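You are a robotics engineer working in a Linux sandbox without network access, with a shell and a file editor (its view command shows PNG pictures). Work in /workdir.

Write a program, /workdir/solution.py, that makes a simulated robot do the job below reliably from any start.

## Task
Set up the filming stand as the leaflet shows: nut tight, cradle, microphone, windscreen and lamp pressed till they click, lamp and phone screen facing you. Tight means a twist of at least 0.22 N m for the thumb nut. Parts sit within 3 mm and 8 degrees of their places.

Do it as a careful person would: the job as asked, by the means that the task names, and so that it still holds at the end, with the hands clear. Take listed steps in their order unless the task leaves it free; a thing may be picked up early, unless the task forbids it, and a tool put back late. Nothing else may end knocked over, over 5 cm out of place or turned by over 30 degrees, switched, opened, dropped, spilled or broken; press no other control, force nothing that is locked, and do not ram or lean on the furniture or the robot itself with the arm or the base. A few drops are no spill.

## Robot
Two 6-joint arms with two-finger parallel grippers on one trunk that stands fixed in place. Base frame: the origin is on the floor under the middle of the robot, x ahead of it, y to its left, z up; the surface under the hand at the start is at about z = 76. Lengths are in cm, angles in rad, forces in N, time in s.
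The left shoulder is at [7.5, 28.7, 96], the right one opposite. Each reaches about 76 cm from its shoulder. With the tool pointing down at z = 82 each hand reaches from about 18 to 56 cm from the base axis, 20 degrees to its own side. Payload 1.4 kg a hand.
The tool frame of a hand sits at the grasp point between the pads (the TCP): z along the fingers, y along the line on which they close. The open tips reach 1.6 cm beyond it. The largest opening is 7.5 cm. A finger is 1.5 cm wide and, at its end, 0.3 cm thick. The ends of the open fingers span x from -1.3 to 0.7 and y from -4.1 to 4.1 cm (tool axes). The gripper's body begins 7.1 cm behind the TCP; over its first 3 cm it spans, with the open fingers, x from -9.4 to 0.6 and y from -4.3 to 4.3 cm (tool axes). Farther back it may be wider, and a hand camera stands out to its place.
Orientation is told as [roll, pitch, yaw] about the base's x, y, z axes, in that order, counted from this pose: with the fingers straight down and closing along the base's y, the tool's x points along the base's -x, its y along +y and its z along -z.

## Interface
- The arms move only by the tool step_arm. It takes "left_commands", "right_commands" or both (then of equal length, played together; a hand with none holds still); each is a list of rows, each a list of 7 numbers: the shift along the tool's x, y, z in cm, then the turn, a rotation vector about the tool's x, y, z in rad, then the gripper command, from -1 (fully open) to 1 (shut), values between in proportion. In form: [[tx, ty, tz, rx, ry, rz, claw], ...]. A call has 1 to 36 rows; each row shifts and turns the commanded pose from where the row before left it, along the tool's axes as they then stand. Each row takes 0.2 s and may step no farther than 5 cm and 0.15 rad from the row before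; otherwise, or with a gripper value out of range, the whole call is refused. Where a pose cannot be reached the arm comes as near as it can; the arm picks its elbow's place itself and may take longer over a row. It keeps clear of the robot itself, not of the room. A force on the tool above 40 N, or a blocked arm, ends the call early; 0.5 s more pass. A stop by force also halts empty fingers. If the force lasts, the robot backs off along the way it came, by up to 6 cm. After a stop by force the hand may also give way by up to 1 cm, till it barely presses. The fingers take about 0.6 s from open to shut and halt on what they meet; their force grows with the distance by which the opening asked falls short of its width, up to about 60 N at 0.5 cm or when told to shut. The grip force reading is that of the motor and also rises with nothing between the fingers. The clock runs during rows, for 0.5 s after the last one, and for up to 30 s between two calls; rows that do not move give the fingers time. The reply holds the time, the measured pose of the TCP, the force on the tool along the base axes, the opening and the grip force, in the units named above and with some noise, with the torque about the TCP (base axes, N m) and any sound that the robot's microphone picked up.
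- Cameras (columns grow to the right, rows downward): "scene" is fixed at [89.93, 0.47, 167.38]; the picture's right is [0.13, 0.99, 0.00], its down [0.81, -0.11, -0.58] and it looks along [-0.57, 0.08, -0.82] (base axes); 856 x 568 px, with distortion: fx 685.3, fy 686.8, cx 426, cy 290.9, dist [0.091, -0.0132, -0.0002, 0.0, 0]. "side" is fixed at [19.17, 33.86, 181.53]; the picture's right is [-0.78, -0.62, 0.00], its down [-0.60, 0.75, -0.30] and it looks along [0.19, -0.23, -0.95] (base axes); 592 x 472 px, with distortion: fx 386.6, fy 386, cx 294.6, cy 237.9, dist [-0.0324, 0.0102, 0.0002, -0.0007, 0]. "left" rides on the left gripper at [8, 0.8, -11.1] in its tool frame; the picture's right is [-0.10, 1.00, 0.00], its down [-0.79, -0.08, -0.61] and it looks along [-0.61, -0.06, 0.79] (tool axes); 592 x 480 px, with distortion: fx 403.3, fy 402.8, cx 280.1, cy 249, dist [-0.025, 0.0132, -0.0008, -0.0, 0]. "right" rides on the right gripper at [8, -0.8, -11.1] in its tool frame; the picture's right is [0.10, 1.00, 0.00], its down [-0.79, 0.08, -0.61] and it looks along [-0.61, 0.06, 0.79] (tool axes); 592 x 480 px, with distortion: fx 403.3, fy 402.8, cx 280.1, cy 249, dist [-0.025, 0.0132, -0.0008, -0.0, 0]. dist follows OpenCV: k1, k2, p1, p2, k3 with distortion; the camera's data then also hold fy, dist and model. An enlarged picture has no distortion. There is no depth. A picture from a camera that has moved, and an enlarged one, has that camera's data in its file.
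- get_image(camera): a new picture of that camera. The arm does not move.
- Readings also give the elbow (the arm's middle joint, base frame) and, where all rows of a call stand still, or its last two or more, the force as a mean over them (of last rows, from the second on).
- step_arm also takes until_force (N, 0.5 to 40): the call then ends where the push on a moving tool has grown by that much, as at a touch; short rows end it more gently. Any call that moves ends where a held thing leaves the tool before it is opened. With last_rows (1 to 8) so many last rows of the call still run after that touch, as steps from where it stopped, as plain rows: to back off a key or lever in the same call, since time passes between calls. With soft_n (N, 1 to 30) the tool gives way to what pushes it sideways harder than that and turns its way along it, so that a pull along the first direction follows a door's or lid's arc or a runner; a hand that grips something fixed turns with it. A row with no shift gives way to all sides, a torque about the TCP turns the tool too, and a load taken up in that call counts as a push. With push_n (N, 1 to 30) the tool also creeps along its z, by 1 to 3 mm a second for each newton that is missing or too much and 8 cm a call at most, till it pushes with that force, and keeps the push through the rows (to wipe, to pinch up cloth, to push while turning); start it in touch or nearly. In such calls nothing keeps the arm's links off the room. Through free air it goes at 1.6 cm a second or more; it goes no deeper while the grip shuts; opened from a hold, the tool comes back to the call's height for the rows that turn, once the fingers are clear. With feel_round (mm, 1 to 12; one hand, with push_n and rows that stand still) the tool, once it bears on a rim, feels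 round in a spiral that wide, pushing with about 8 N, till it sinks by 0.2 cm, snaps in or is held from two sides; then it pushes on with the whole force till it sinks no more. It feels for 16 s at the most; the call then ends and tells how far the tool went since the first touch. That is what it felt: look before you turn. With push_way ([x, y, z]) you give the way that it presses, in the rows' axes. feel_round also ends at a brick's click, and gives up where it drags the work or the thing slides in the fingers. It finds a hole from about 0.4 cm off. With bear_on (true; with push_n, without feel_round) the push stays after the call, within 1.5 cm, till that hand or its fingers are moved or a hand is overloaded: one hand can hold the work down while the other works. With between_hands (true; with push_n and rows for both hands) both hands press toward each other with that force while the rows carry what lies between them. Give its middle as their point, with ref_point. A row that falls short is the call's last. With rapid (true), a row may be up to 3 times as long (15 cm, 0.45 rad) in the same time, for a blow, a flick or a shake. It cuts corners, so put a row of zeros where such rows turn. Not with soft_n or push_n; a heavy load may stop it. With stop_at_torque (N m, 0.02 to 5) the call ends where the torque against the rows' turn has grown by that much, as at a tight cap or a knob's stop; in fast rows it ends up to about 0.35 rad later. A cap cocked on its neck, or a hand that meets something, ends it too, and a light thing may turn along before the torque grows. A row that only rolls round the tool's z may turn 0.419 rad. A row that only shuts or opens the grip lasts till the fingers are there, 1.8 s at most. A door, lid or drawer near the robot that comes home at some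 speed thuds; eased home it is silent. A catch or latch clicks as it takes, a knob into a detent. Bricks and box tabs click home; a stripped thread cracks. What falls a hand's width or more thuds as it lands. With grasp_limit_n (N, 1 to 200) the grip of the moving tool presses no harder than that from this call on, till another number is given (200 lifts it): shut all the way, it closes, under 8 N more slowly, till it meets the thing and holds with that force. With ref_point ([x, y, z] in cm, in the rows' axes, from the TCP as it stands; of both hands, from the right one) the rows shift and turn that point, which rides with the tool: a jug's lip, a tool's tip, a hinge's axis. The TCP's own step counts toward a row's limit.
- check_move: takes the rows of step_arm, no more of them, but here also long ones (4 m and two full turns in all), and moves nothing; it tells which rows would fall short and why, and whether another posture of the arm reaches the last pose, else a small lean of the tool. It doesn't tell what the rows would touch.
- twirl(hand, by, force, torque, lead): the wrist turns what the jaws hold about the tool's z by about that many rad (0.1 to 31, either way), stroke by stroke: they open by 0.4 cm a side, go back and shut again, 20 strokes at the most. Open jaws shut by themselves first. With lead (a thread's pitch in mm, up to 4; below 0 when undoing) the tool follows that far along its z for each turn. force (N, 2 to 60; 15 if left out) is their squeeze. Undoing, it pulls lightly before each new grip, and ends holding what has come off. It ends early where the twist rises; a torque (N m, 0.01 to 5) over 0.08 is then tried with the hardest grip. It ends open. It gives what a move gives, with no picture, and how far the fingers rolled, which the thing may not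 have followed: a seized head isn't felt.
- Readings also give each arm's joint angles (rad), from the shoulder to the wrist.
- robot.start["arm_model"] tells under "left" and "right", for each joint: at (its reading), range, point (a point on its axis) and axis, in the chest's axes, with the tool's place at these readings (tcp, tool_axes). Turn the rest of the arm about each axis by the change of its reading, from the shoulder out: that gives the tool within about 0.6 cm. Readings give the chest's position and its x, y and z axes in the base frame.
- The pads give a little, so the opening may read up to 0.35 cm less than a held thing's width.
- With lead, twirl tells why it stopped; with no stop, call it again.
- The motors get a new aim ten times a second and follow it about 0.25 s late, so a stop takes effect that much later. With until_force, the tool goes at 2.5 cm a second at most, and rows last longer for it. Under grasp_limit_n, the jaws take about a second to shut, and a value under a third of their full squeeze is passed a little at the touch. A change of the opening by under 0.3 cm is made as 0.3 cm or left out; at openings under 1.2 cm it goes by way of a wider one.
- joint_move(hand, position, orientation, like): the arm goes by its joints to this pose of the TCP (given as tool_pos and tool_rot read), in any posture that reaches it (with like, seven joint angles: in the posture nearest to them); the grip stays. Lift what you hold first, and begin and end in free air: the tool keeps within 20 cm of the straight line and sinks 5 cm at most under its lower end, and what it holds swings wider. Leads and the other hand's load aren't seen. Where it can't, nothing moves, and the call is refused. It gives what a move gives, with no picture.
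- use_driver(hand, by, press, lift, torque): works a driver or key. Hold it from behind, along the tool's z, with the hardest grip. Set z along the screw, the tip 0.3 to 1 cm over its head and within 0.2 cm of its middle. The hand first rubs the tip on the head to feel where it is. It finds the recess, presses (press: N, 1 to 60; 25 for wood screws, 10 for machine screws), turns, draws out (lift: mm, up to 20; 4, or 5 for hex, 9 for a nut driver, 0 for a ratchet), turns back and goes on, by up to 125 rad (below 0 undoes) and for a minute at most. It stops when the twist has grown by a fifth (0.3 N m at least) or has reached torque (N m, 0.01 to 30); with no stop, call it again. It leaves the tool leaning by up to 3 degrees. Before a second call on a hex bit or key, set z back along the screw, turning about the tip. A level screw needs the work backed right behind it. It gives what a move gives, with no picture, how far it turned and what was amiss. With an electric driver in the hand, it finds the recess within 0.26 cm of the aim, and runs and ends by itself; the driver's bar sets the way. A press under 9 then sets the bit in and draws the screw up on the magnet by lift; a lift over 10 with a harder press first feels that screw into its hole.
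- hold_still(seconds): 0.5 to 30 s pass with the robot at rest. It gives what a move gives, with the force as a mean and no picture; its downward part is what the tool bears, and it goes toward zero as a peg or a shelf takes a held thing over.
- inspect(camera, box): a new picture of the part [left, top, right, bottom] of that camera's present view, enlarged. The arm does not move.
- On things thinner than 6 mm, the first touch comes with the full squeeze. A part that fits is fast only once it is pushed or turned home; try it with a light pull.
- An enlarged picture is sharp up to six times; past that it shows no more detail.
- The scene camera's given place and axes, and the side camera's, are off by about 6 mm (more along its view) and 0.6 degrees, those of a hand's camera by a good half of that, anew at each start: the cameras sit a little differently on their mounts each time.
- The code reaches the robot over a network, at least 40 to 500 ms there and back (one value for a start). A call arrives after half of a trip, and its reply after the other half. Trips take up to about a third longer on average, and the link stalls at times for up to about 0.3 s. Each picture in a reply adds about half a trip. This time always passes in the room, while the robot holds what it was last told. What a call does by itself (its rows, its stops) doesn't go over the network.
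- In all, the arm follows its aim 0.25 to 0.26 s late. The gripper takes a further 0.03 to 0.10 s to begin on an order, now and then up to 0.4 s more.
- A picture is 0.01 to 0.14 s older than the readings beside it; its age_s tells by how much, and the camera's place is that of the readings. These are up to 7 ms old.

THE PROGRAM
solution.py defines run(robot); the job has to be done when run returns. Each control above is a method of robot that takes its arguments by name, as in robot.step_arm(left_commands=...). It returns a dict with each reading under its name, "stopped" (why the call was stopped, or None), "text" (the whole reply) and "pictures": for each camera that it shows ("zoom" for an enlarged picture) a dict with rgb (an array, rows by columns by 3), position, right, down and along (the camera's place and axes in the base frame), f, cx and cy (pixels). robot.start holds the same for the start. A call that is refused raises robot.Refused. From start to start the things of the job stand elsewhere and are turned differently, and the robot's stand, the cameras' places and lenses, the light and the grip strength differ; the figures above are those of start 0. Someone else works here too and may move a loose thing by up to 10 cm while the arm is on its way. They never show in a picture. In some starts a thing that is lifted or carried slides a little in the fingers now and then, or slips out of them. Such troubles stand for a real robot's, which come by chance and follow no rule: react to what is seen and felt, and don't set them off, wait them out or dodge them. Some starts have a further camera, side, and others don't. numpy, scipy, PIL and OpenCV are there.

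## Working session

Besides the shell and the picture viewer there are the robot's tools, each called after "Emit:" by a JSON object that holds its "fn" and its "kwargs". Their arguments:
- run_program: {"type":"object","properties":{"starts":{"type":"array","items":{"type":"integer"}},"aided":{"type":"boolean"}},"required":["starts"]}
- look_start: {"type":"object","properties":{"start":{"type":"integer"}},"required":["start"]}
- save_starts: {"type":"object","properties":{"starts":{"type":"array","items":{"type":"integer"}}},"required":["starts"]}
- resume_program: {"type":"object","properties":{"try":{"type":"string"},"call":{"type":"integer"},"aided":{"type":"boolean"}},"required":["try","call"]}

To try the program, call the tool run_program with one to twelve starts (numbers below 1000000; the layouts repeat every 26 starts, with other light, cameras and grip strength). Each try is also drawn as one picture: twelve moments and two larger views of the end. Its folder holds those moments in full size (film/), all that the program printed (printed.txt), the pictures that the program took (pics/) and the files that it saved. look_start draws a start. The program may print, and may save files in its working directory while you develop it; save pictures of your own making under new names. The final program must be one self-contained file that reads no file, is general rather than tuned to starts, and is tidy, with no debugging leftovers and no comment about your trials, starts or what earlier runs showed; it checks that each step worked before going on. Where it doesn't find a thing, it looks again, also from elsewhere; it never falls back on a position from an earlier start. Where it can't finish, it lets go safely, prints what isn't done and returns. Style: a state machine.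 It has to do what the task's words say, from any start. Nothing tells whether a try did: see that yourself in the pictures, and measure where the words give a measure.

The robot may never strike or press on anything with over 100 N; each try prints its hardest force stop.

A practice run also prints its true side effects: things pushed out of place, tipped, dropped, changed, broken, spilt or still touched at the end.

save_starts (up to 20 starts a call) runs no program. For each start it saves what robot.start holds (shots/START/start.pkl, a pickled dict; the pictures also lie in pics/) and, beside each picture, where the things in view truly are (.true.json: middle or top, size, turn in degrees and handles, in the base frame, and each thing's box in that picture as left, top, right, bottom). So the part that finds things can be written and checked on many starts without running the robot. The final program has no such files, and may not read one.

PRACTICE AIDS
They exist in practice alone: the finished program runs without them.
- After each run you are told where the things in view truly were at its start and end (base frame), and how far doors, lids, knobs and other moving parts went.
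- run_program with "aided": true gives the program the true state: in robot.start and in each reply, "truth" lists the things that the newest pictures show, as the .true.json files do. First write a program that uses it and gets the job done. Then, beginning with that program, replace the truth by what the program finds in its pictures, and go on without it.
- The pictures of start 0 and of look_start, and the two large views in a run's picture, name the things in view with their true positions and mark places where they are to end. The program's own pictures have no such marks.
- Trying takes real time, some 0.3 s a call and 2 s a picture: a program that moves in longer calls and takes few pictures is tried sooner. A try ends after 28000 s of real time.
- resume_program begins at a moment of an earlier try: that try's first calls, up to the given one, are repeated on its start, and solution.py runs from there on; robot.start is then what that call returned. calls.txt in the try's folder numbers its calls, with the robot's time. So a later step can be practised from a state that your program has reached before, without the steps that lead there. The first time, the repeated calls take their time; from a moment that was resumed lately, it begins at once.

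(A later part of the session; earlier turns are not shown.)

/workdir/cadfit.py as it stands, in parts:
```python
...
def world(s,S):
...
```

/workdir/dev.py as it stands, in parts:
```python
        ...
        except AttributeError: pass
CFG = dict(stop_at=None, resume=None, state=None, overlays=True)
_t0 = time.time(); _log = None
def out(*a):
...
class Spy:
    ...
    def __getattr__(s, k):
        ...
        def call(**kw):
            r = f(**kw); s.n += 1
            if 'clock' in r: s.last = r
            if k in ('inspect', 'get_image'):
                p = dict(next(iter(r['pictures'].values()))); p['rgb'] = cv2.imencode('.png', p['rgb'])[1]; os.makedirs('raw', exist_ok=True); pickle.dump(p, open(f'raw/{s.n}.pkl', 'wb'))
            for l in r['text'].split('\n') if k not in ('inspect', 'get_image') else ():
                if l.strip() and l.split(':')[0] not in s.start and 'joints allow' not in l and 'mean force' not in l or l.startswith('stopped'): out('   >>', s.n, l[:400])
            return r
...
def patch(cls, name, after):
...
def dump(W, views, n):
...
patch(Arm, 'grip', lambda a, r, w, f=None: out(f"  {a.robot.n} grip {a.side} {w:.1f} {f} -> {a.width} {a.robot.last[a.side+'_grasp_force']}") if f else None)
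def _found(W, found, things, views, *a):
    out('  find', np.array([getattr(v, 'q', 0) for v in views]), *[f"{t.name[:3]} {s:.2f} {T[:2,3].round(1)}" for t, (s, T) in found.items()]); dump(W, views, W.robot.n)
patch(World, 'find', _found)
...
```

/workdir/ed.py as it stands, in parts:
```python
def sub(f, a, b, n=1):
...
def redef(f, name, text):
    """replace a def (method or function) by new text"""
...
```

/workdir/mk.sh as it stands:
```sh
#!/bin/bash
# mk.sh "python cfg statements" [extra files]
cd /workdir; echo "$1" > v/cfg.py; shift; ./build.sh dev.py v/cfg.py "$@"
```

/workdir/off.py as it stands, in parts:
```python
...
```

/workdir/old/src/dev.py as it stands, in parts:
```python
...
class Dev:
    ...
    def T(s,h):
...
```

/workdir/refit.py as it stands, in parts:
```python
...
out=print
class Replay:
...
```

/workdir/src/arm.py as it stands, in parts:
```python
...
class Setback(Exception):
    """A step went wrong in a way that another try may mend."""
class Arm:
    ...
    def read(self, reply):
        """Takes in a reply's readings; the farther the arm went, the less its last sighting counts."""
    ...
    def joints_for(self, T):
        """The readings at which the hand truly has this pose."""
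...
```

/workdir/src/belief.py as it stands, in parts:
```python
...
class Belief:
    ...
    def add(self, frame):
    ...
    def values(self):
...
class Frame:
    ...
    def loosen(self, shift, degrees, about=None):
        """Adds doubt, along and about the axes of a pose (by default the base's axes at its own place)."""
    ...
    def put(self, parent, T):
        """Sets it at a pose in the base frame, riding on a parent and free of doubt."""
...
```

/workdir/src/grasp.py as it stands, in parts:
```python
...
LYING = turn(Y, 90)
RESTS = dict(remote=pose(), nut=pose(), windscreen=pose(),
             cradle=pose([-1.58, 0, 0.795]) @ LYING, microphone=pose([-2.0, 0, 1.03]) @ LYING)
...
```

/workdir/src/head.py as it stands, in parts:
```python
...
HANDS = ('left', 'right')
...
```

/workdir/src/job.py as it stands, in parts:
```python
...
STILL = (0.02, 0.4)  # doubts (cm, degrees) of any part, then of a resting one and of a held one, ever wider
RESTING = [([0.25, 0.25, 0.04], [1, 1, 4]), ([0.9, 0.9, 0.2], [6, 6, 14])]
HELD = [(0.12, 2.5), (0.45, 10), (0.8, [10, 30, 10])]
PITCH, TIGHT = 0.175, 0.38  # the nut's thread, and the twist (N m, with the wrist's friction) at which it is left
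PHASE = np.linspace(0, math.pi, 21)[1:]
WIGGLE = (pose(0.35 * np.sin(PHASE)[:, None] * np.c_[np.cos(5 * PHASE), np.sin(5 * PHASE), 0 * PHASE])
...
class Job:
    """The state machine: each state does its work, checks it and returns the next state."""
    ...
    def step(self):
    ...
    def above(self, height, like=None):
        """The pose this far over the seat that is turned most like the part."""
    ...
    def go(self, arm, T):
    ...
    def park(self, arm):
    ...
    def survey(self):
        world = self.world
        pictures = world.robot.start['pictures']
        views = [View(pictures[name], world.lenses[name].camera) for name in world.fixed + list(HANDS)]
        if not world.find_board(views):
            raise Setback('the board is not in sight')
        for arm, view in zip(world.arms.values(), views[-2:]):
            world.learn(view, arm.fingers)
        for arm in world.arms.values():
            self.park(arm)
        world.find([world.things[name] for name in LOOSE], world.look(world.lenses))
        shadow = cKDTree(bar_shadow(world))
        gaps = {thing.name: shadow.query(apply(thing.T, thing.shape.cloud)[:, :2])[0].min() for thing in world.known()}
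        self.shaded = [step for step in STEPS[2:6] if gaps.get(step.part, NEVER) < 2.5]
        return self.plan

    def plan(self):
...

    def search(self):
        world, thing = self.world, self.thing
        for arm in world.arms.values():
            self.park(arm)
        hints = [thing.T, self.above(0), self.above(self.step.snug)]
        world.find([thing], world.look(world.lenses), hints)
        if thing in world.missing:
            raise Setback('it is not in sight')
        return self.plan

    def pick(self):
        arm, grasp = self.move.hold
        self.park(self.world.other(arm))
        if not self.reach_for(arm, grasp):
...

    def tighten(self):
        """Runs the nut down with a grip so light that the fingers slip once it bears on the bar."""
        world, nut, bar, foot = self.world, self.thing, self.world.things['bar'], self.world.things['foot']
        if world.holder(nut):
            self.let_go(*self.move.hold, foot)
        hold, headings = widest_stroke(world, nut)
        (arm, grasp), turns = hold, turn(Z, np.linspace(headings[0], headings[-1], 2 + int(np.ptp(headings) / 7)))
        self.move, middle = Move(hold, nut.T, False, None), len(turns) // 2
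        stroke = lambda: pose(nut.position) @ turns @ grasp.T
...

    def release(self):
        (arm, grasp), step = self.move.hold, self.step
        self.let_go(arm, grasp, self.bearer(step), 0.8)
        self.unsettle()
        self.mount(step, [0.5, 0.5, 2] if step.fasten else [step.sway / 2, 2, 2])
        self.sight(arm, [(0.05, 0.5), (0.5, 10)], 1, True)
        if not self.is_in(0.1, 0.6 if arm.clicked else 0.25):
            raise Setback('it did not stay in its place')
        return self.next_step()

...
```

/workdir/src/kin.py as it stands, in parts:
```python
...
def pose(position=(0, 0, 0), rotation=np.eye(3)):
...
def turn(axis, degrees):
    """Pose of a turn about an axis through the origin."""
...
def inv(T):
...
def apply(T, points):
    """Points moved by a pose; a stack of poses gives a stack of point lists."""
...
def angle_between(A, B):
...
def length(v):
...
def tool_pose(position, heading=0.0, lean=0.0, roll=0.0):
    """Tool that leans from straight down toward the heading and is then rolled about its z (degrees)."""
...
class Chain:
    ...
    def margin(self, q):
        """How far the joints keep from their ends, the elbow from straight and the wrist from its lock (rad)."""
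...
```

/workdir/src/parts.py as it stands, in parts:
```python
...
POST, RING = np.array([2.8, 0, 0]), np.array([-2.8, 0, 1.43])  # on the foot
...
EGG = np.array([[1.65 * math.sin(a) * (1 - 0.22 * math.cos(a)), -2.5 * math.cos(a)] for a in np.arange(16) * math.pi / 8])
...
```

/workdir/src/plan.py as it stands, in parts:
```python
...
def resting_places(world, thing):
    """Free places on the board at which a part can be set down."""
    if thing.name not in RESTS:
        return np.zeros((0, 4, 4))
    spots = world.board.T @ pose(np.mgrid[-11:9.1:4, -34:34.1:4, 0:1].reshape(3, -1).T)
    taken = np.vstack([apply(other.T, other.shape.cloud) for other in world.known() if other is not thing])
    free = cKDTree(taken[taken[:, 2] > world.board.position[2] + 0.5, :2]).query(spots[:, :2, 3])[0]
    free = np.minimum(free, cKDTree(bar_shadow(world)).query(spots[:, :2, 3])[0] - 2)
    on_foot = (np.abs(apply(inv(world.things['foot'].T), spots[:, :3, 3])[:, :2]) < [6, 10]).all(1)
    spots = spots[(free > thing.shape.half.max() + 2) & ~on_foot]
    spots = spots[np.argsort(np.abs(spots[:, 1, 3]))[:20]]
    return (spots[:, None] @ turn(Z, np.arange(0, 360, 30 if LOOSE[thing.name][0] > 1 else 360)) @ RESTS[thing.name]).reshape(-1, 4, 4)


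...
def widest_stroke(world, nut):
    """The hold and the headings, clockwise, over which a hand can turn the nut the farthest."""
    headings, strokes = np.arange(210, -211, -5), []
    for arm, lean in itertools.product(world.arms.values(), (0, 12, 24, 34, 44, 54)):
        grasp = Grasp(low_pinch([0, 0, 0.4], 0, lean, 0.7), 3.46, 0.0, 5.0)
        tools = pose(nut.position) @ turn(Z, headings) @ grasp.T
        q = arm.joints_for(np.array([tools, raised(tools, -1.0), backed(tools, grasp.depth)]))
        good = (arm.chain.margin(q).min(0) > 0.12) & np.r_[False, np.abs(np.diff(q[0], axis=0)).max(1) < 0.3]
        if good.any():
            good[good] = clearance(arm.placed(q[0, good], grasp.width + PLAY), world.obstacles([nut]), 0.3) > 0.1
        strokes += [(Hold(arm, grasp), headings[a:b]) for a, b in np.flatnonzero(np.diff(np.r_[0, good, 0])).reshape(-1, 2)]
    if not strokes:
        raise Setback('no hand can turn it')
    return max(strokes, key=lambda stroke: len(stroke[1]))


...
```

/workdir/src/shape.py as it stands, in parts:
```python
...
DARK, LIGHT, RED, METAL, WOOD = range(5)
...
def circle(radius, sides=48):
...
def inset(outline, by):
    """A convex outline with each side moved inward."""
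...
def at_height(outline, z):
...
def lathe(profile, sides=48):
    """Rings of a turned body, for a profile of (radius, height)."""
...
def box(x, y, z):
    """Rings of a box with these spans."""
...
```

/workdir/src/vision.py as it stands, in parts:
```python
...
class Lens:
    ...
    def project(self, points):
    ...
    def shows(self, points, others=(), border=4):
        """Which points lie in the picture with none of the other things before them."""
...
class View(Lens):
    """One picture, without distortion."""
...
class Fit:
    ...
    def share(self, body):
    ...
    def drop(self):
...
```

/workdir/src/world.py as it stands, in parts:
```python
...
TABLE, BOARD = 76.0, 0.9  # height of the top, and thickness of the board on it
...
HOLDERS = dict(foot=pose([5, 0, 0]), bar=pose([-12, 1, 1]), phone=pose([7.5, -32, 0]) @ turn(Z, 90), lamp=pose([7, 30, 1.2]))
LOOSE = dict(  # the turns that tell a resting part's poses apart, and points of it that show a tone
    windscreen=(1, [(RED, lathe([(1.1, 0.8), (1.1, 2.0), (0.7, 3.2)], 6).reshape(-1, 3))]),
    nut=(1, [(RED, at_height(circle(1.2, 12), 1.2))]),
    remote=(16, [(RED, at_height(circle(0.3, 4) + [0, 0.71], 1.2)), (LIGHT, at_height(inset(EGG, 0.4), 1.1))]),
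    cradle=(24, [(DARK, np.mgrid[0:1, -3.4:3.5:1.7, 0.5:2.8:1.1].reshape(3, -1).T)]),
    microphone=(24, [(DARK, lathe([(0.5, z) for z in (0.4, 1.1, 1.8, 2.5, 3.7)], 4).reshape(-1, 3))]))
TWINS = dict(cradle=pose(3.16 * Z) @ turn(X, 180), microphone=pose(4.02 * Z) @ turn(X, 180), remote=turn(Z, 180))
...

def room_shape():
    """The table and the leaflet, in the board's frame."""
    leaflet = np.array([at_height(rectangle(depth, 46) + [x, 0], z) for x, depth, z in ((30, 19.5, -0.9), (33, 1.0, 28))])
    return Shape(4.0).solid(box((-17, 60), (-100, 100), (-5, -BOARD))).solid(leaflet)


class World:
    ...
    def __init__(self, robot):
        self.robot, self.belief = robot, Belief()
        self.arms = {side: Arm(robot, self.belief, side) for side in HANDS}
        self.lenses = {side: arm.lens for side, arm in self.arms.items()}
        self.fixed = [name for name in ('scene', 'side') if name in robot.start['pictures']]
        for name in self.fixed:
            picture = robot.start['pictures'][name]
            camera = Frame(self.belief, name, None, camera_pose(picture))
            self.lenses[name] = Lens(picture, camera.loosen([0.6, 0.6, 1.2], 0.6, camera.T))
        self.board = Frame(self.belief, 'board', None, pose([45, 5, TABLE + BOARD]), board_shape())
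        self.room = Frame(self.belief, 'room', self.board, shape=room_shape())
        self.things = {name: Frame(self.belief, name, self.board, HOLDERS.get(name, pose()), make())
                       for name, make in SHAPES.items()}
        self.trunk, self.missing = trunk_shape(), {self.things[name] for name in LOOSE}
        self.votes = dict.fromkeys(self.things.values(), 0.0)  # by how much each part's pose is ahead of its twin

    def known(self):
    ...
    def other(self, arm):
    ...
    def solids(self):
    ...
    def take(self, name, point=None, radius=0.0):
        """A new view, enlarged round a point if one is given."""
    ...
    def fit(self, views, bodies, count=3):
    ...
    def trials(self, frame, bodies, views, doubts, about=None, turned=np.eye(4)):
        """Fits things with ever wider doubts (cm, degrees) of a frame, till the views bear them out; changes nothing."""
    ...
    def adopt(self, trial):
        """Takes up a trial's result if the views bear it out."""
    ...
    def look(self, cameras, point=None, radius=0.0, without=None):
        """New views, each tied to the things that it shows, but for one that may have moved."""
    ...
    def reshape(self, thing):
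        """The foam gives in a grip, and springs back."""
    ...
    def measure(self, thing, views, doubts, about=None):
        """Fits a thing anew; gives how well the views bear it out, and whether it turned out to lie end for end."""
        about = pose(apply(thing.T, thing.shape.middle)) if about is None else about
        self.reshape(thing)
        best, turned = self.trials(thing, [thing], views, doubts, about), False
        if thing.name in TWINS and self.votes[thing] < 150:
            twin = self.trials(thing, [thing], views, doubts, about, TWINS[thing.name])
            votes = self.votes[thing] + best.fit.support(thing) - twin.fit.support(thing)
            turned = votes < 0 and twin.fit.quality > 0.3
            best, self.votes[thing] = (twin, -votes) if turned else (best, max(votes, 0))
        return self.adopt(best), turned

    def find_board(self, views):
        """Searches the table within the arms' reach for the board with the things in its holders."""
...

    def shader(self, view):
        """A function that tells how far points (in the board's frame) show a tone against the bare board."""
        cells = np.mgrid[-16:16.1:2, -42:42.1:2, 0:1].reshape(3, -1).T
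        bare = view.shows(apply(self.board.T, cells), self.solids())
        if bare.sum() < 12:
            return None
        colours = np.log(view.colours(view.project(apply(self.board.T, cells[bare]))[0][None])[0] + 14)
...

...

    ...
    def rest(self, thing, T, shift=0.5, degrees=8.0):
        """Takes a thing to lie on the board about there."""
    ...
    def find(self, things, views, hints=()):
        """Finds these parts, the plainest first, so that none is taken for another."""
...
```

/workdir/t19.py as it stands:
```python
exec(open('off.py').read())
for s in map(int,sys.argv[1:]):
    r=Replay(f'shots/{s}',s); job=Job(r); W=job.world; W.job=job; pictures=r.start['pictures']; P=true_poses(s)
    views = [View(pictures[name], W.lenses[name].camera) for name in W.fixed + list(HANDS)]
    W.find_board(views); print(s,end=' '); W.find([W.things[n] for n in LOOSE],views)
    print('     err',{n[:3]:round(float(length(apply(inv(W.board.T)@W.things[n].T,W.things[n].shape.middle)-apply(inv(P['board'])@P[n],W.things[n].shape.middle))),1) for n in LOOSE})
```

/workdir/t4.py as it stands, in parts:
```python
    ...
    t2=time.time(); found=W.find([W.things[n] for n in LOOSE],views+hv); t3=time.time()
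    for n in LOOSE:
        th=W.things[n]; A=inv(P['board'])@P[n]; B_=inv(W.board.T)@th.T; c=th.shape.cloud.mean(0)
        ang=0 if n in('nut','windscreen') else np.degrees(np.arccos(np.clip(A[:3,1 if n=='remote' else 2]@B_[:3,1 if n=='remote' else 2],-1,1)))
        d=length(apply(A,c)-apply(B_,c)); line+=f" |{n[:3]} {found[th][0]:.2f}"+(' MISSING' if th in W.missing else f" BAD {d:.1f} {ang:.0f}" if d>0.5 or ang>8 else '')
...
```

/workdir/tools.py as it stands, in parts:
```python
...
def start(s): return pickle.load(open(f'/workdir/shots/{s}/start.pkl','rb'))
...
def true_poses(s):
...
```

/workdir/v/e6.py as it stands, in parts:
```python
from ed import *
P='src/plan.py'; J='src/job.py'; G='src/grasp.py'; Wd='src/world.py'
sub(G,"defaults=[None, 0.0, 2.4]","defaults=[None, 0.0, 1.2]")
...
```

View /workdir/v/m.png

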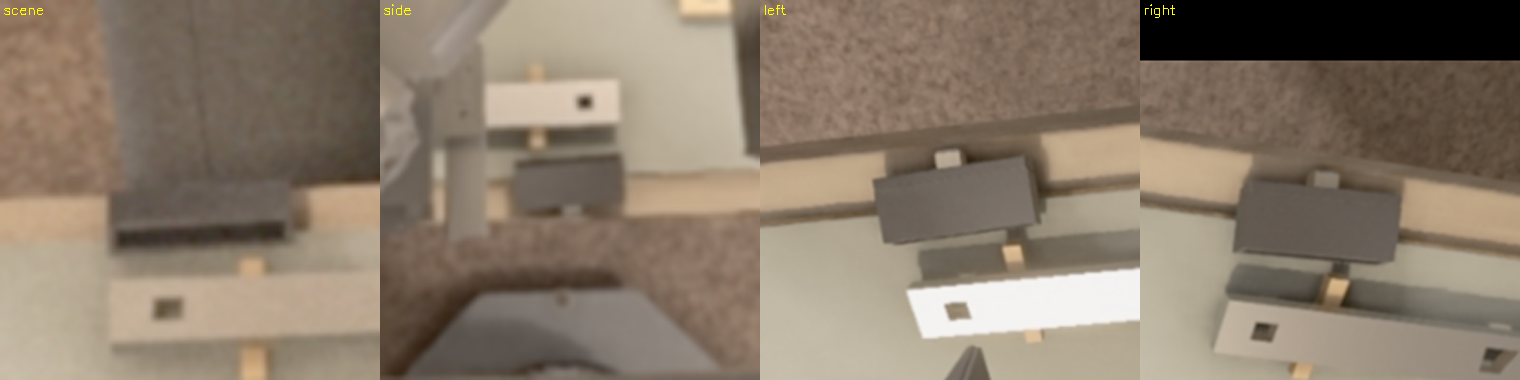

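```bash
cd /workdir && cat > v/e7.py <<'EOF'
from ed import *
J='src/job.py'; Wd='src/world.py'
sub(J,"([0.9, 0.9, 0.2], [6, 6, 14])]","([0.9, 0.9, 0.2], [6, 6, 14]), (0.6, [20, 20, 10])]")
sub(Wd,"box((-17, 60), (-100, 100)","box((-20, 60), (-100, 100)")
sub('t19.py',"    print('     err'","    for n in LOOSE:\n        W.measure(W.things[n],views,RESTING); print('       tilt %.0f'%np.degrees(np.arccos(abs((W.things[n].T@inv(RESTS[n]))[2,2]))))\n    print('     err'")
EOF
PYTHONPATH=. python3 v/e7.py; python3 t19.py 16 | cut -c1-150; ./mk.sh pass
```

```text
16   find [0.65 0.68 0.65 0.58] win 0.64 [38.3 36.6] nut 0.75 [62.3 -7.1] rem 0.71 [ 56.8 -28.3] cra 0.44 [28.  -1.1] mic 0.62 [50.4 25.9]
  16 see windscreen 0.64 [scene:0.65 side:0.68 left:0.65 right:0.58]
       tilt 0
  16 see nut 0.75 [scene:0.65 side:0.68 left:0.65 right:0.58]
       tilt 0
  16 see remote 0.72 v13 [scene:0.65 side:0.68 left:0.65 right:0.58]
       tilt 0
  16 see cradle 0.44 v2 [scene:0.65 side:0.68 left:0.65 right:0.58]
       tilt 0
  16 see microphone 0.63 v16 [scene:0.65 side:0.68 left:0.65 right:0.58]
       tilt 0
     err {'win': 0.0, 'nut': 0.0, 'rem': 0.1, 'cra': 0.4, 'mic': 0.0}
```

```bash
cd /workdir && cat > t20.py <<'EOF'
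exec(open('off.py').read())
s=16
r=Replay(f'shots/{s}',s); job=Job(r); W=job.world; W.job=job; pictures=r.start['pictures']; P=true_poses(s)
views = [View(pictures[name], W.lenses[name].camera) for name in W.fixed + list(HANDS)]
W.find_board(views); W.find([W.things[n] for n in LOOSE],views); th=W.things['cradle']; print(th.T)
about=pose(apply(th.T,th.shape.middle))
for tw in (np.eye(4),TWINS['cradle']):
  for d in RESTING:
    t=W.trials(th,[th],views,[d],about,tw); print(d,t.fit.quality,t.values[W.belief.frames.index(th)][:3,2])
T=pose([29.1,-1.3,77.3])@turn(Z,2)@turn(Y,62)@pose([0,0,-1.15]); W.rest(th,T); print(W.measure(th,views,RESTING[:2]),th.T)
EOF
python3 t20.py | cut -c1-150
```

```text
  find [0.65 0.68 0.65 0.58] win 0.64 [38.3 36.6] nut 0.75 [62.3 -7.1] rem 0.71 [ 56.8 -28.3] cra 0.44 [28.  -1.1] mic 0.62 [50.4 25.9]
[[ 0.   -0.04  1.   27.95]
 [-0.    1.    0.04 -1.06]
 [-1.   -0.    0.   77.8 ]
 [ 0.    0.    0.    1.  ]]
([0.25, 0.25, 0.04], [1, 1, 4]) 0.44380449309100495 [1.   0.04 0.  ]
([0.9, 0.9, 0.2], [6, 6, 14]) 0.4600600742219208 [0.99 0.08 0.09]
(0.6, [20, 20, 10]) 0.6321845069989964 [0.88 0.04 0.47]
([0.25, 0.25, 0.04], [1, 1, 4]) 0.4131744397441849 [-1.   -0.04  0.  ]
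([0.9, 0.9, 0.2], [6, 6, 14]) 0.41719214911160546 [-1.   -0.04  0.03]
(0.6, [20, 20, 10]) 0.4796108896392493 [-0.99 -0.04 -0.14]
  16 see cradle 0.61 v39 [scene:0.65 side:0.68 left:0.65 right:0.58]
(np.float64(0.6116004190966763), np.False_) [[ 0.48 -0.05  0.88 28.63]
 [ 0.02  1.    0.04 -1.06]
 [-0.88 -0.    0.48 76.82]
 [ 0.    0.    0.    1.  ]]
```

```bash
cd /workdir && cat > v/e8.py <<'EOF'
from ed import *
P='src/plan.py'; J='src/job.py'; G='src/grasp.py'; Wd='src/world.py'
s=open(Wd).read(); s=s[:s.index("    def shader(self")]
s+='''    def bare(self, view, grounds):
        """A view's log colours, left out where it shows anything known but the plates of these grounds."""
        free = np.ones(view.size[::-1], np.uint8)
        for body in self.solids():
            for corners in body.shape.corners[body in grounds:]:
                uv, depth = view.project(apply(body.T, corners))
                if depth.min() > 1:
                    cv2.fillConvexPoly(free, cv2.convexHull(np.clip(uv, -9000, 9000).astype(np.int32)), 0)
        return np.where(free[..., None], np.log(np.maximum(view.rgb, 0) + 14), np.nan)

    def sample(self, view, image, points):
        """An image's values at points in the board's frame."""
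        uv = view.project(apply(self.board.T, points))[0].round().astype(int)
        inside = ((uv >= 0) & (uv < view.size)).all(-1, keepdims=True)
        u, v = np.moveaxis(uv * inside, -1, 0)
        return np.where(inside, image[v, u], np.nan)

    def tones(self, view):
        """A function that tells how far points show a tone against the bare board."""
        image, cells = self.bare(view, (self.board, self.room)), np.mgrid[-16:16.1:2, -42:42.1:2, 0:1].reshape(3, -1).T
        colours = self.sample(view, image, cells)
        seen = np.isfinite(colours[:, 0])
        if seen.sum() < 12:
            return lambda points, tone: np.full(points.shape[:-1], np.nan)
        backdrop = np.median(colours[seen][cKDTree(cells[seen]).query(cells, min(45, seen.sum()))[1]], 1).reshape(17, 43, 3)

        def shade(points, tone):
            i, j = np.moveaxis(np.clip((points[..., :2] + [17, 43]) // 2, 0, [16, 42]).astype(int), -1, 0)
            r, g, b = np.moveaxis(self.sample(view, image, points) - backdrop[i, j], -1, 0)
            return np.clip({RED: (r - g - 0.15) / 0.25, DARK: (-g - 0.15) / 0.45 - np.maximum(r - g - 0.2, 0) / 0.2,
                            LIGHT: np.minimum((b - 0.04) / 0.14, (b - r + 0.04) / 0.06)}[tone], 0, 1)
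        return shade

    def changes(self, view):
        """A function that tells how far points look other than in this fixed camera's first view."""
        image = self.bare(view, (self.board, self.room, self.things['foot']))
        change = image - self.first_views.setdefault(view.camera.name, image)
        change = length(cv2.blur(change - np.nanmedian(change, (0, 1)), (1, 1)))
        return lambda points, tone: self.sample(view, (change / (change + 0.3))[..., None], points)[..., 0]

    def places(self, anywhere):
        """Points on the free part of the board, or on all of it and on the foot and the table round it too."""
        grid = np.mgrid[-19.8:23:0.6, -54:54.1:0.6, 0:1].reshape(3, -1).T
        if anywhere:
            on_foot = (np.abs(apply(inv(self.things['foot'].value), grid)[:, :2]) < [6, 9.5]).all(1)
            return grid + np.outer(RING[2] * on_foot - BOARD * (np.abs(grid[:, :2]) > [17, 43]).any(1), Z)
        taken = np.vstack([apply(inv(self.board.T) @ other.T, other.shape.cloud) for other in self.known()])
        taken = cKDTree(taken[(taken[:, 2] > 0.3) & (taken[:, 2] < 3.5), :2])
        return grid[(taken.query(grid[:, :2])[0] > 1.6) & (np.abs(grid[:, :2]) < [18.1, 44.1]).all(1)]

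    def spots(self, thing, rest, marks, shaders, places, count):
        """The likeliest poses of a part that lies in a given way, by what the shaders tell of its marks and round it."""
        def mean(points, tone):
            found = np.array([shade(points, tone) for shade in shaders])
            return np.nansum(found, (0, -1)) / (np.isfinite(found).sum((0, -1)) + 0.4 * points.shape[-2])

        inner, outer = (mean(places[:, None] + ring, marks[0][0]) for ring in (at_height(circle(0.4, 4), 1.1), at_height(circle(3.5, 8), 0.3)))
        poses = (pose(places[np.argsort(0.6 * outer - inner)[:500], None]) @ headings(thing, rest) @ rest).reshape(-1, 4, 4)
        body = apply(rest, thing.shape.cloud)[:, :2]
        rim = body[np.argmax(body @ circle(1, 16).T, 0)] + circle(1.3, 16)
        scores = np.mean([mean(apply(poses, points), tone) for tone, points in marks], 0)
        scores -= 0.6 * mean(apply(poses @ inv(rest), at_height(rim, 0.3)), marks[-1][0])
        middles, chosen = apply(poses, thing.shape.cloud.mean(0)), []
        while len(chosen) < count and scores.max() > (0.55 * chosen[0][0] if chosen else 0.1):
            best = scores.argmax()
            chosen.append((scores[best], self.board.T @ poses[best]))
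            scores[(length(middles - middles[best]) < 2.5) & (angle_between(poses, poses[best]) < 100)] = 0
        return chosen

    def guesses(self, thing, views):
        """Scored poses for a part: where its tones show on the board, and where the fixed views have changed."""
        found, earlier = [], [view for view in views if view.camera.name in self.first_views]
        if thing.name in LOOSE:
            found += self.spots(thing, RESTS[thing.name], LOOSE[thing.name], list(map(self.tones, views)), self.places(False), 6)
        core = np.vstack([c.mean(0) + share * (c - c.mean(0)) for c in thing.shape.corners for share in (0.3, 0.8)])
        for fallen in FALLS[thing.name] if earlier else ():
            rest = pose(-np.r_[apply(fallen, thing.shape.corners[0]).mean(0)[:2], apply(fallen, thing.shape.cloud)[:, 2].min()]) @ fallen
            found += self.spots(thing, rest, [(None, core[::len(core) // 30 | 1])], list(map(self.changes, earlier)), self.places(True), 4)
        return found

    def rest(self, thing, T, shift=0.5, degrees=8.0, lean=0.3):
        """Takes a thing to lie about there."""
        self.missing.discard(thing)
        about = pose(apply(T, thing.shape.cloud.mean(0)))
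        self.reshape(thing.put(self.board, T).loosen([shift, shift, lean / 15], [lean, lean, degrees], about))

    def ranked(self, thing, views, guesses, lean=0.3):
        """Scored poses of a missing part after each is fitted to the views, the best first."""
        results = [(0.0, thing.T)]
        for score, T in guesses:
            self.rest(thing, T, lean=lean)
            fit = self.fit(views, [thing], 1)
            results.append((fit.share(thing) * min(1.0, 0.4 + score), thing.T))
            fit.drop()
        self.missing.add(thing)
        return sorted(results, key=lambda result: -result[0])

    def look_closer(self, thing, results):
        """Tries the likeliest poses of a part again, also leaning, on enlarged views of their places."""
        middle, found = (lambda T: apply(T, thing.shape.middle)), [(0.0, thing.T)]
        while results and results[0][0] > 0.1 and len(found) < 4 and found[-1][0] < 0.5:
            point = middle(results[0][1])
            near = [(1, T @ twin) for _, T in results if length(middle(T) - point) < 4 for twin in [pose(), *TWINS.get(thing.name, ())]]
            results = [result for result in results if length(middle(result[1]) - point) >= 4]
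            cameras = [name for name, lens in self.lenses.items() if lens.shows(point[None] + Z, self.solids())[0]]
            views = self.look(cameras, point, length(thing.shape.half) + 3)
            flat = self.ranked(thing, views, near[:8], 4.0)
            leans = pose(point) @ turn(at_height(circle(1, 6), 0), 22) @ pose(-point) if flat[0][0] < 0.65 else ()
            score, T = self.ranked(thing, views, [(1, lean @ T) for _, T in flat[:3] for lean in leans], 6.0)[0]
            found.append((score, T) if score > flat[0][0] + 0.06 else flat[0])
        return max(found, key=lambda result: result[0])

    def find(self, things, hints=()):
        """Finds these parts, the plainest first, so that none is taken for another."""
        self.missing.update(things)
        views = self.look(self.lenses)
        search = lambda thing: self.ranked(thing, views, [(0.4, T) for T in hints] + self.guesses(thing, views))
        found = {thing: search(thing) for thing in things}
        for thing in sorted(things, key=lambda thing: -found[thing][0][0]):
            if any(length(found[thing][0][1][:3, 3] - other.position) < 4 for other in things if other not in self.missing):
                found[thing] = search(thing)
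            if found[thing][0][0] < 0.55 or self.first_views:
                found[thing] = [self.look_closer(thing, found[thing])]
            (score, T), self.votes[thing] = found[thing][0], 0.0
            if score > 0.35:
                self.rest(thing, T, 0.3, 4.0, 1.0)
        for view in views:
            if view.camera.name in self.fixed:
                self.changes(view)
        return found
'''
open(Wd,'w').write(s)
sub(Wd,"        change = length(cv2.blur(change - np.nanmedian(change, (0, 1)), (1, 1)))","        change = length(change - np.nanmedian(change, (0, 1)))")
s=open(Wd).read(); a=s.index("LOOSE = dict("); b=s.index("Trial = ")
s=s[:a]+'''LOOSE = dict(  # points of a part that show a tone
    windscreen=[(RED, lathe([(1.1, 0.8), (1.1, 2.0), (0.7, 3.2)], 6).reshape(-1, 3))],
    nut=[(RED, at_height(circle(1.2, 12), 1.2))],
    remote=[(RED, at_height(circle(0.3, 4) + [0, 0.71], 1.2)), (LIGHT, at_height(inset(EGG, 0.4), 1.1))],
    cradle=[(DARK, np.mgrid[0:1, -3.4:3.5:1.7, 0.5:2.8:1.1].reshape(3, -1).T)],
    microphone=[(DARK, lathe([(0.5, z) for z in (0.4, 1.1, 1.8, 2.5, 3.7)], 4).reshape(-1, 3))])
FALLS = dict(  # the ways in which a part that fell may come to lie
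    remote=turn(Y, [0, 180]), bar=turn(Y, [0, 180]), nut=turn(Y, [0, 90]), windscreen=turn(Y, [0, 90]), microphone=[LYING],
    cradle=[LYING, turn(Y, 180), turn(X, 90)], phone=turn(Y, [90, -90]), lamp=turn(Y, [90, -90]))
TWINS = dict(cradle=[pose(3.16 * Z) @ turn(X, 180)], microphone=[pose(4.02 * Z) @ turn(X, 180)], remote=[turn(Z, 180)])
'''+s[b:]
open(Wd,'w').write(s)
sub(Wd,"about, TWINS[thing.name])","about, *TWINS[thing.name])")
sub(Wd,"def room_shape():",'''def headings(thing, rest):
    """The turns about the vertical that tell a lying part's poses apart."""
    return turn(Z, np.arange(0, 360, 360 if thing.name in ('nut', 'windscreen') and rest[2, 2] > 0.9 else 15))


def room_shape():''')
sub(Wd,"        self.votes = dict","        self.first_views = {}\n        self.votes = dict")
sub(P,"turn(Z, np.arange(0, 360, 30 if LOOSE[thing.name][0] > 1 else 360)) @ RESTS[thing.name]","headings(thing, RESTS[thing.name])[::2] @ RESTS[thing.name]")
sub(P,"    headings, strokes = np.arange(210, -211, -5), []","    angles, strokes = np.arange(210, -211, -5), []")
sub(P,"turn(Z, headings) @ grasp.T","turn(Z, angles) @ grasp.T"); sub(P,"headings[a:b]","angles[a:b]")
s=open(J).read(); a=s.index("    def tighten"); b=s.index("    def release"); open(J,'w').write(s[:a]+s[a:b].replace('headings','angles')+s[b:])
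sub(J,"for name in LOOSE], world.look(world.lenses))","for name in LOOSE])")
redef(J,'park','''    def park(self, arm, place=LOOKOUTS[0]):
        x, y, z, heading, lean = place
        T = tool_pose([x, y * arm.sign, z], heading * arm.sign, lean)
        if length(arm.hand.position - T[:3, 3]) > 4:
            self.go(arm, T)
''')
sub(J,"PHASE = np","LOOKOUTS = [(20, 36, 101, -12, 15), (24, 12, 101, -15, 0), (30, 42, 101, 5, 5)]  # place, heading and lean of the left hand\nPHASE = np")
redef(J,'search','''    def search(self):
        world, thing = self.world, self.thing
        hints = [thing.T, self.above(0), self.above(self.step.snug)]
        for place in LOOKOUTS:
            for arm in world.arms.values():
                self.park(arm, place)
            world.adopt(world.trials(world.board, world.known(), [world.take('scene')], [(0, 0), ([2, 2, 0], [0, 0, 3])]))
            world.find([thing], hints)
            if thing not in world.missing:
                return self.plan
        self.setbacks += 3
        raise Setback('it is not in sight')
''')
sub('dev.py',"def _found(W, found, things, views, *a):\n    out('  find', np.array([getattr(v, 'q', 0) for v in views]), *[f\"{t.name[:3]} {s:.2f} {T[:2,3].round(1)}\" for t, (s, T) in found.items()]); dump(W, views, W.robot.n)",
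"""def _look(W, views, *a, **k): W.looked = getattr(W, 'looked', [])[-5:] + [(W.robot.n, views)] if W.missing else []
patch(World, 'look', _look)
def _closer(W, r, thing, results): out(f"  closer {thing.name} {[(round(float(s), 2), apply(T, thing.shape.middle).round().tolist()) for s, T in results[:4]]} -> {r[0]:.2f}")
patch(World, 'look_closer', _closer)
def _found(W, found, things, *a):
    out('  find', *[f"{t.name[:3]} {r[0][0]:.2f} {apply(r[0][1], t.shape.middle).round(1)} up{r[0][1][2,:3].round(1)}" for t, r in found.items()])
    for n, views in W.looked: dump(W, views, n)
    W.looked = []""")
EOF
PYTHONPATH=. python3 v/e8.py; ./mk.sh pass; cat > t19.py <<'EOF'
exec(open('off.py').read())
for s in map(int,sys.argv[1:]):
    r=Replay(f'shots/{s}',s); job=Job(r); W=job.world; W.job=job; pictures=r.start['pictures']; P=true_poses(s)
    W.take=lambda name,*a: View(pictures[name], W.lenses[name].camera)
    W.find_board([W.take(name) for name in W.fixed + list(HANDS)]); CFG['overlays']=False; dump=lambda *a:0; out=lambda *a:0; t0=time.time()
    F=W.find([W.things[n] for n in LOOSE])
    print(s,{n[:3]:(round(float(F[W.things[n]][0][0]),2),round(float(length(apply(inv(W.board.T)@W.things[n].T,W.things[n].shape.middle)-apply(inv(P['board'])@P[n],W.things[n].shape.middle))),1),int(np.degrees(np.arccos(min(1,abs(W.things[n].T[2,2]) if n!='cradle' else abs(W.things[n].T[2,0])))))) for n in LOOSE},'%.0fs'%(time.time()-t0),flush=True)
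for a in W.arms.values(): print([round(float(a.chain.margin(a.joints_for(tool_pose([x,y*a.sign,z],h*a.sign,l)))),2) for x,y,z,h,l in LOOKOUTS])
EOF
(python3 t19.py $(seq 0 12) > v/a.txt 2>&1 &  python3 t19.py $(seq 13 25) > v/b.txt 2>&1; wait); cat v/a.txt v/b.txt | tr -d "'"
```

```text
0 {win: (0.6, 0.1, 0), nut: (0.81, 0.0, 0), rem: (0.65, 0.1, 0), cra: (0.72, 0.1, 0), mic: (0.75, 0.1, 89)} 7s
1 {win: (0.7, 0.2, 0), nut: (0.78, 0.0, 0), rem: (0.76, 0.1, 0), cra: (0.71, 0.1, 0), mic: (0.67, 0.1, 89)} 6s
2 {win: (0.57, 0.1, 0), nut: (0.83, 0.0, 0), rem: (0.76, 0.1, 0), cra: (0.71, 0.9, 0), mic: (0.58, 0.1, 89)} 5s
3 {win: (0.67, 0.0, 0), nut: (0.61, 0.0, 0), rem: (0.74, 0.1, 0), cra: (0.68, 0.1, 0), mic: (0.62, 0.0, 89)} 5s
4 {win: (0.72, 0.1, 0), nut: (0.77, 0.1, 0), rem: (0.75, 0.1, 0), cra: (0.66, 0.1, 0), mic: (0.6, 0.1, 89)} 5s
5 {win: (0.5, 0.1, 0), nut: (0.72, 0.0, 0), rem: (0.32, 42.4, 21), cra: (0.67, 0.0, 0), mic: (0.61, 0.1, 89)} 12s
6 {win: (0.65, 0.1, 0), nut: (0.69, 0.1, 0), rem: (0.76, 0.1, 0), cra: (0.77, 0.1, 0), mic: (0.57, 0.1, 89)} 5s
7 {win: (0.68, 0.0, 0), nut: (0.84, 0.0, 0), rem: (0.73, 0.0, 0), cra: (0.67, 1.0, 0), mic: (0.65, 0.1, 89)} 6s
8 {win: (0.58, 0.4, 0), nut: (0.78, 0.1, 0), rem: (0.7, 0.1, 0), cra: (0.56, 0.1, 0), mic: (0.6, 0.3, 89)} 10s
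9 {win: (0.69, 0.1, 0), nut: (0.78, 0.0, 0), rem: (0.65, 0.1, 0), cra: (0.63, 0.1, 0), mic: (0.6, 0.4, 89)} 9s
10 {win: (0.68, 0.1, 0), nut: (0.76, 0.1, 0), rem: (0.61, 0.1, 0), cra: (0.6, 0.1, 0), mic: (0.57, 0.1, 89)} 10s
11 {win: (0.64, 0.0, 0), nut: (0.74, 0.0, 0), rem: (0.68, 0.1, 0), cra: (0.61, 0.0, 1), mic: (0.56, 0.1, 89)} 10s
12 {win: (0.73, 0.0, 0), nut: (0.79, 0.0, 0), rem: (0.63, 0.0, 0), cra: (0.68, 0.0, 0), mic: (0.61, 0.1, 89)} 6s
[0.17, 0.1, 0.17]
[0.15, 0.08, 0.16]
13 {win: (0.7, 0.1, 0), nut: (0.86, 0.0, 0), rem: (0.71, 0.1, 0), cra: (0.73, 0.0, 0), mic: (0.69, 0.0, 89)} 7s
14 {win: (0.73, 0.1, 0), nut: (0.85, 0.0, 0), rem: (0.67, 0.1, 0), cra: (0.7, 0.0, 0), mic: (0.42, 42.1, 65)} 14s
15 {win: (0.69, 0.0, 0), nut: (0.82, 0.0, 0), rem: (0.63, 0.1, 0), cra: (0.57, 0.1, 0), mic: (0.58, 0.1, 89)} 10s
16 {win: (0.64, 0.0, 0), nut: (0.75, 0.0, 0), rem: (0.7, 0.1, 0), cra: (0.65, 0.3, 27), mic: (0.61, 0.1, 89)} 11s
17 {win: (0.71, 0.1, 0), nut: (0.71, 0.0, 0), rem: (0.52, 0.5, 0), cra: (0.57, 0.0, 0), mic: (0.56, 0.1, 89)} 10s
18 {win: (0.65, 0.0, 0), nut: (0.77, 0.0, 0), rem: (0.65, 0.1, 0), cra: (0.7, 0.0, 0), mic: (0.69, 0.1, 89)} 5s
19 {win: (0.65, 0.1, 0), nut: (0.74, 0.1, 0), rem: (0.69, 0.1, 0), cra: (0.68, 0.9, 0), mic: (0.59, 0.3, 88)} 8s
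20 {win: (0.74, 0.0, 0), nut: (0.84, 0.0, 0), rem: (0.81, 0.1, 0), cra: (0.67, 0.9, 0), mic: (0.64, 0.1, 89)} 8s
21 {win: (0.71, 0.1, 0), nut: (0.85, 0.0, 0), rem: (0.7, 0.0, 0), cra: (0.71, 1.0, 0), mic: (0.35, 48.1, 65)} 15s
22 {win: (0.64, 0.0, 0), nut: (0.69, 0.0, 0), rem: (0.77, 0.1, 0), cra: (0.71, 0.1, 0), mic: (0.55, 0.3, 89)} 7s
23 {win: (0.66, 0.1, 0), nut: (0.65, 0.3, 0), rem: (0.64, 0.3, 3), cra: (0.55, 1.5, 1), mic: (0.57, 0.2, 88)} 14s
24 {win: (0.57, 0.1, 0), nut: (0.82, 0.0, 0), rem: (0.74, 0.1, 0), cra: (0.57, 0.0, 0), mic: (0.63, 0.1, 89)} 8s
25 {win: (0.65, 0.2, 0), nut: (0.76, 0.0, 0), rem: (0.7, 0.1, 0), cra: (0.56, 0.1, 0), mic: (0.68, 0.1, 89)} 7s
[0.12, 0.04, 0.11]
[0.2, 0.14, 0.21]
```

```bash
cd /workdir && ls && wc -l src/*.py && cat build.sh mk.sh
```

```text
__pycache__
armdata.pkl
build.sh
cad.json
cad0.py
cadfit.py
camfix.pkl
dev.py
ed.py
exp.py
finger.npy
lagfit.py
lg.sh
mk.sh
mont.py
off.py
old
par.sh
pics
refit.py
runs
shots
solution.py
src
src_bak5
src_bak6
start0
t1.py
t10.py
t11.py
t12.py
t13.py
t14.py
t15.py
t16.py
t17.py
t18.py
t19.py
t2.py
t20.py
t3.py
t4.py
t5.py
t6.py
t7.py
t8.py
t9.py
tools.py
v
   182 src/arm.py
   108 src/belief.py
    99 src/grasp.py
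    46 src/hand.py
    20 src/head.py
   456 src/job.py
   145 src/kin.py
    85 src/parts.py
   267 src/plan.py
   148 src/shape.py
   253 src/vision.py
   310 src/world.py
  2119 total
#!/bin/bash
# build.sh [extra files] -> solution.py
cd /workdir; F=""; for f in head kin shape parts hand grasp belief vision arm world plan job; do [ -f src/$f.py ] && F="$F src/$f.py"; done; cat $F "$@" > solution.py; python3 -m py_compile solution.py
#!/bin/bash
# mk.sh "python cfg statements" [extra files]
cd /workdir; echo "$1" > v/cfg.py; shift; ./build.sh dev.py v/cfg.py "$@"
```

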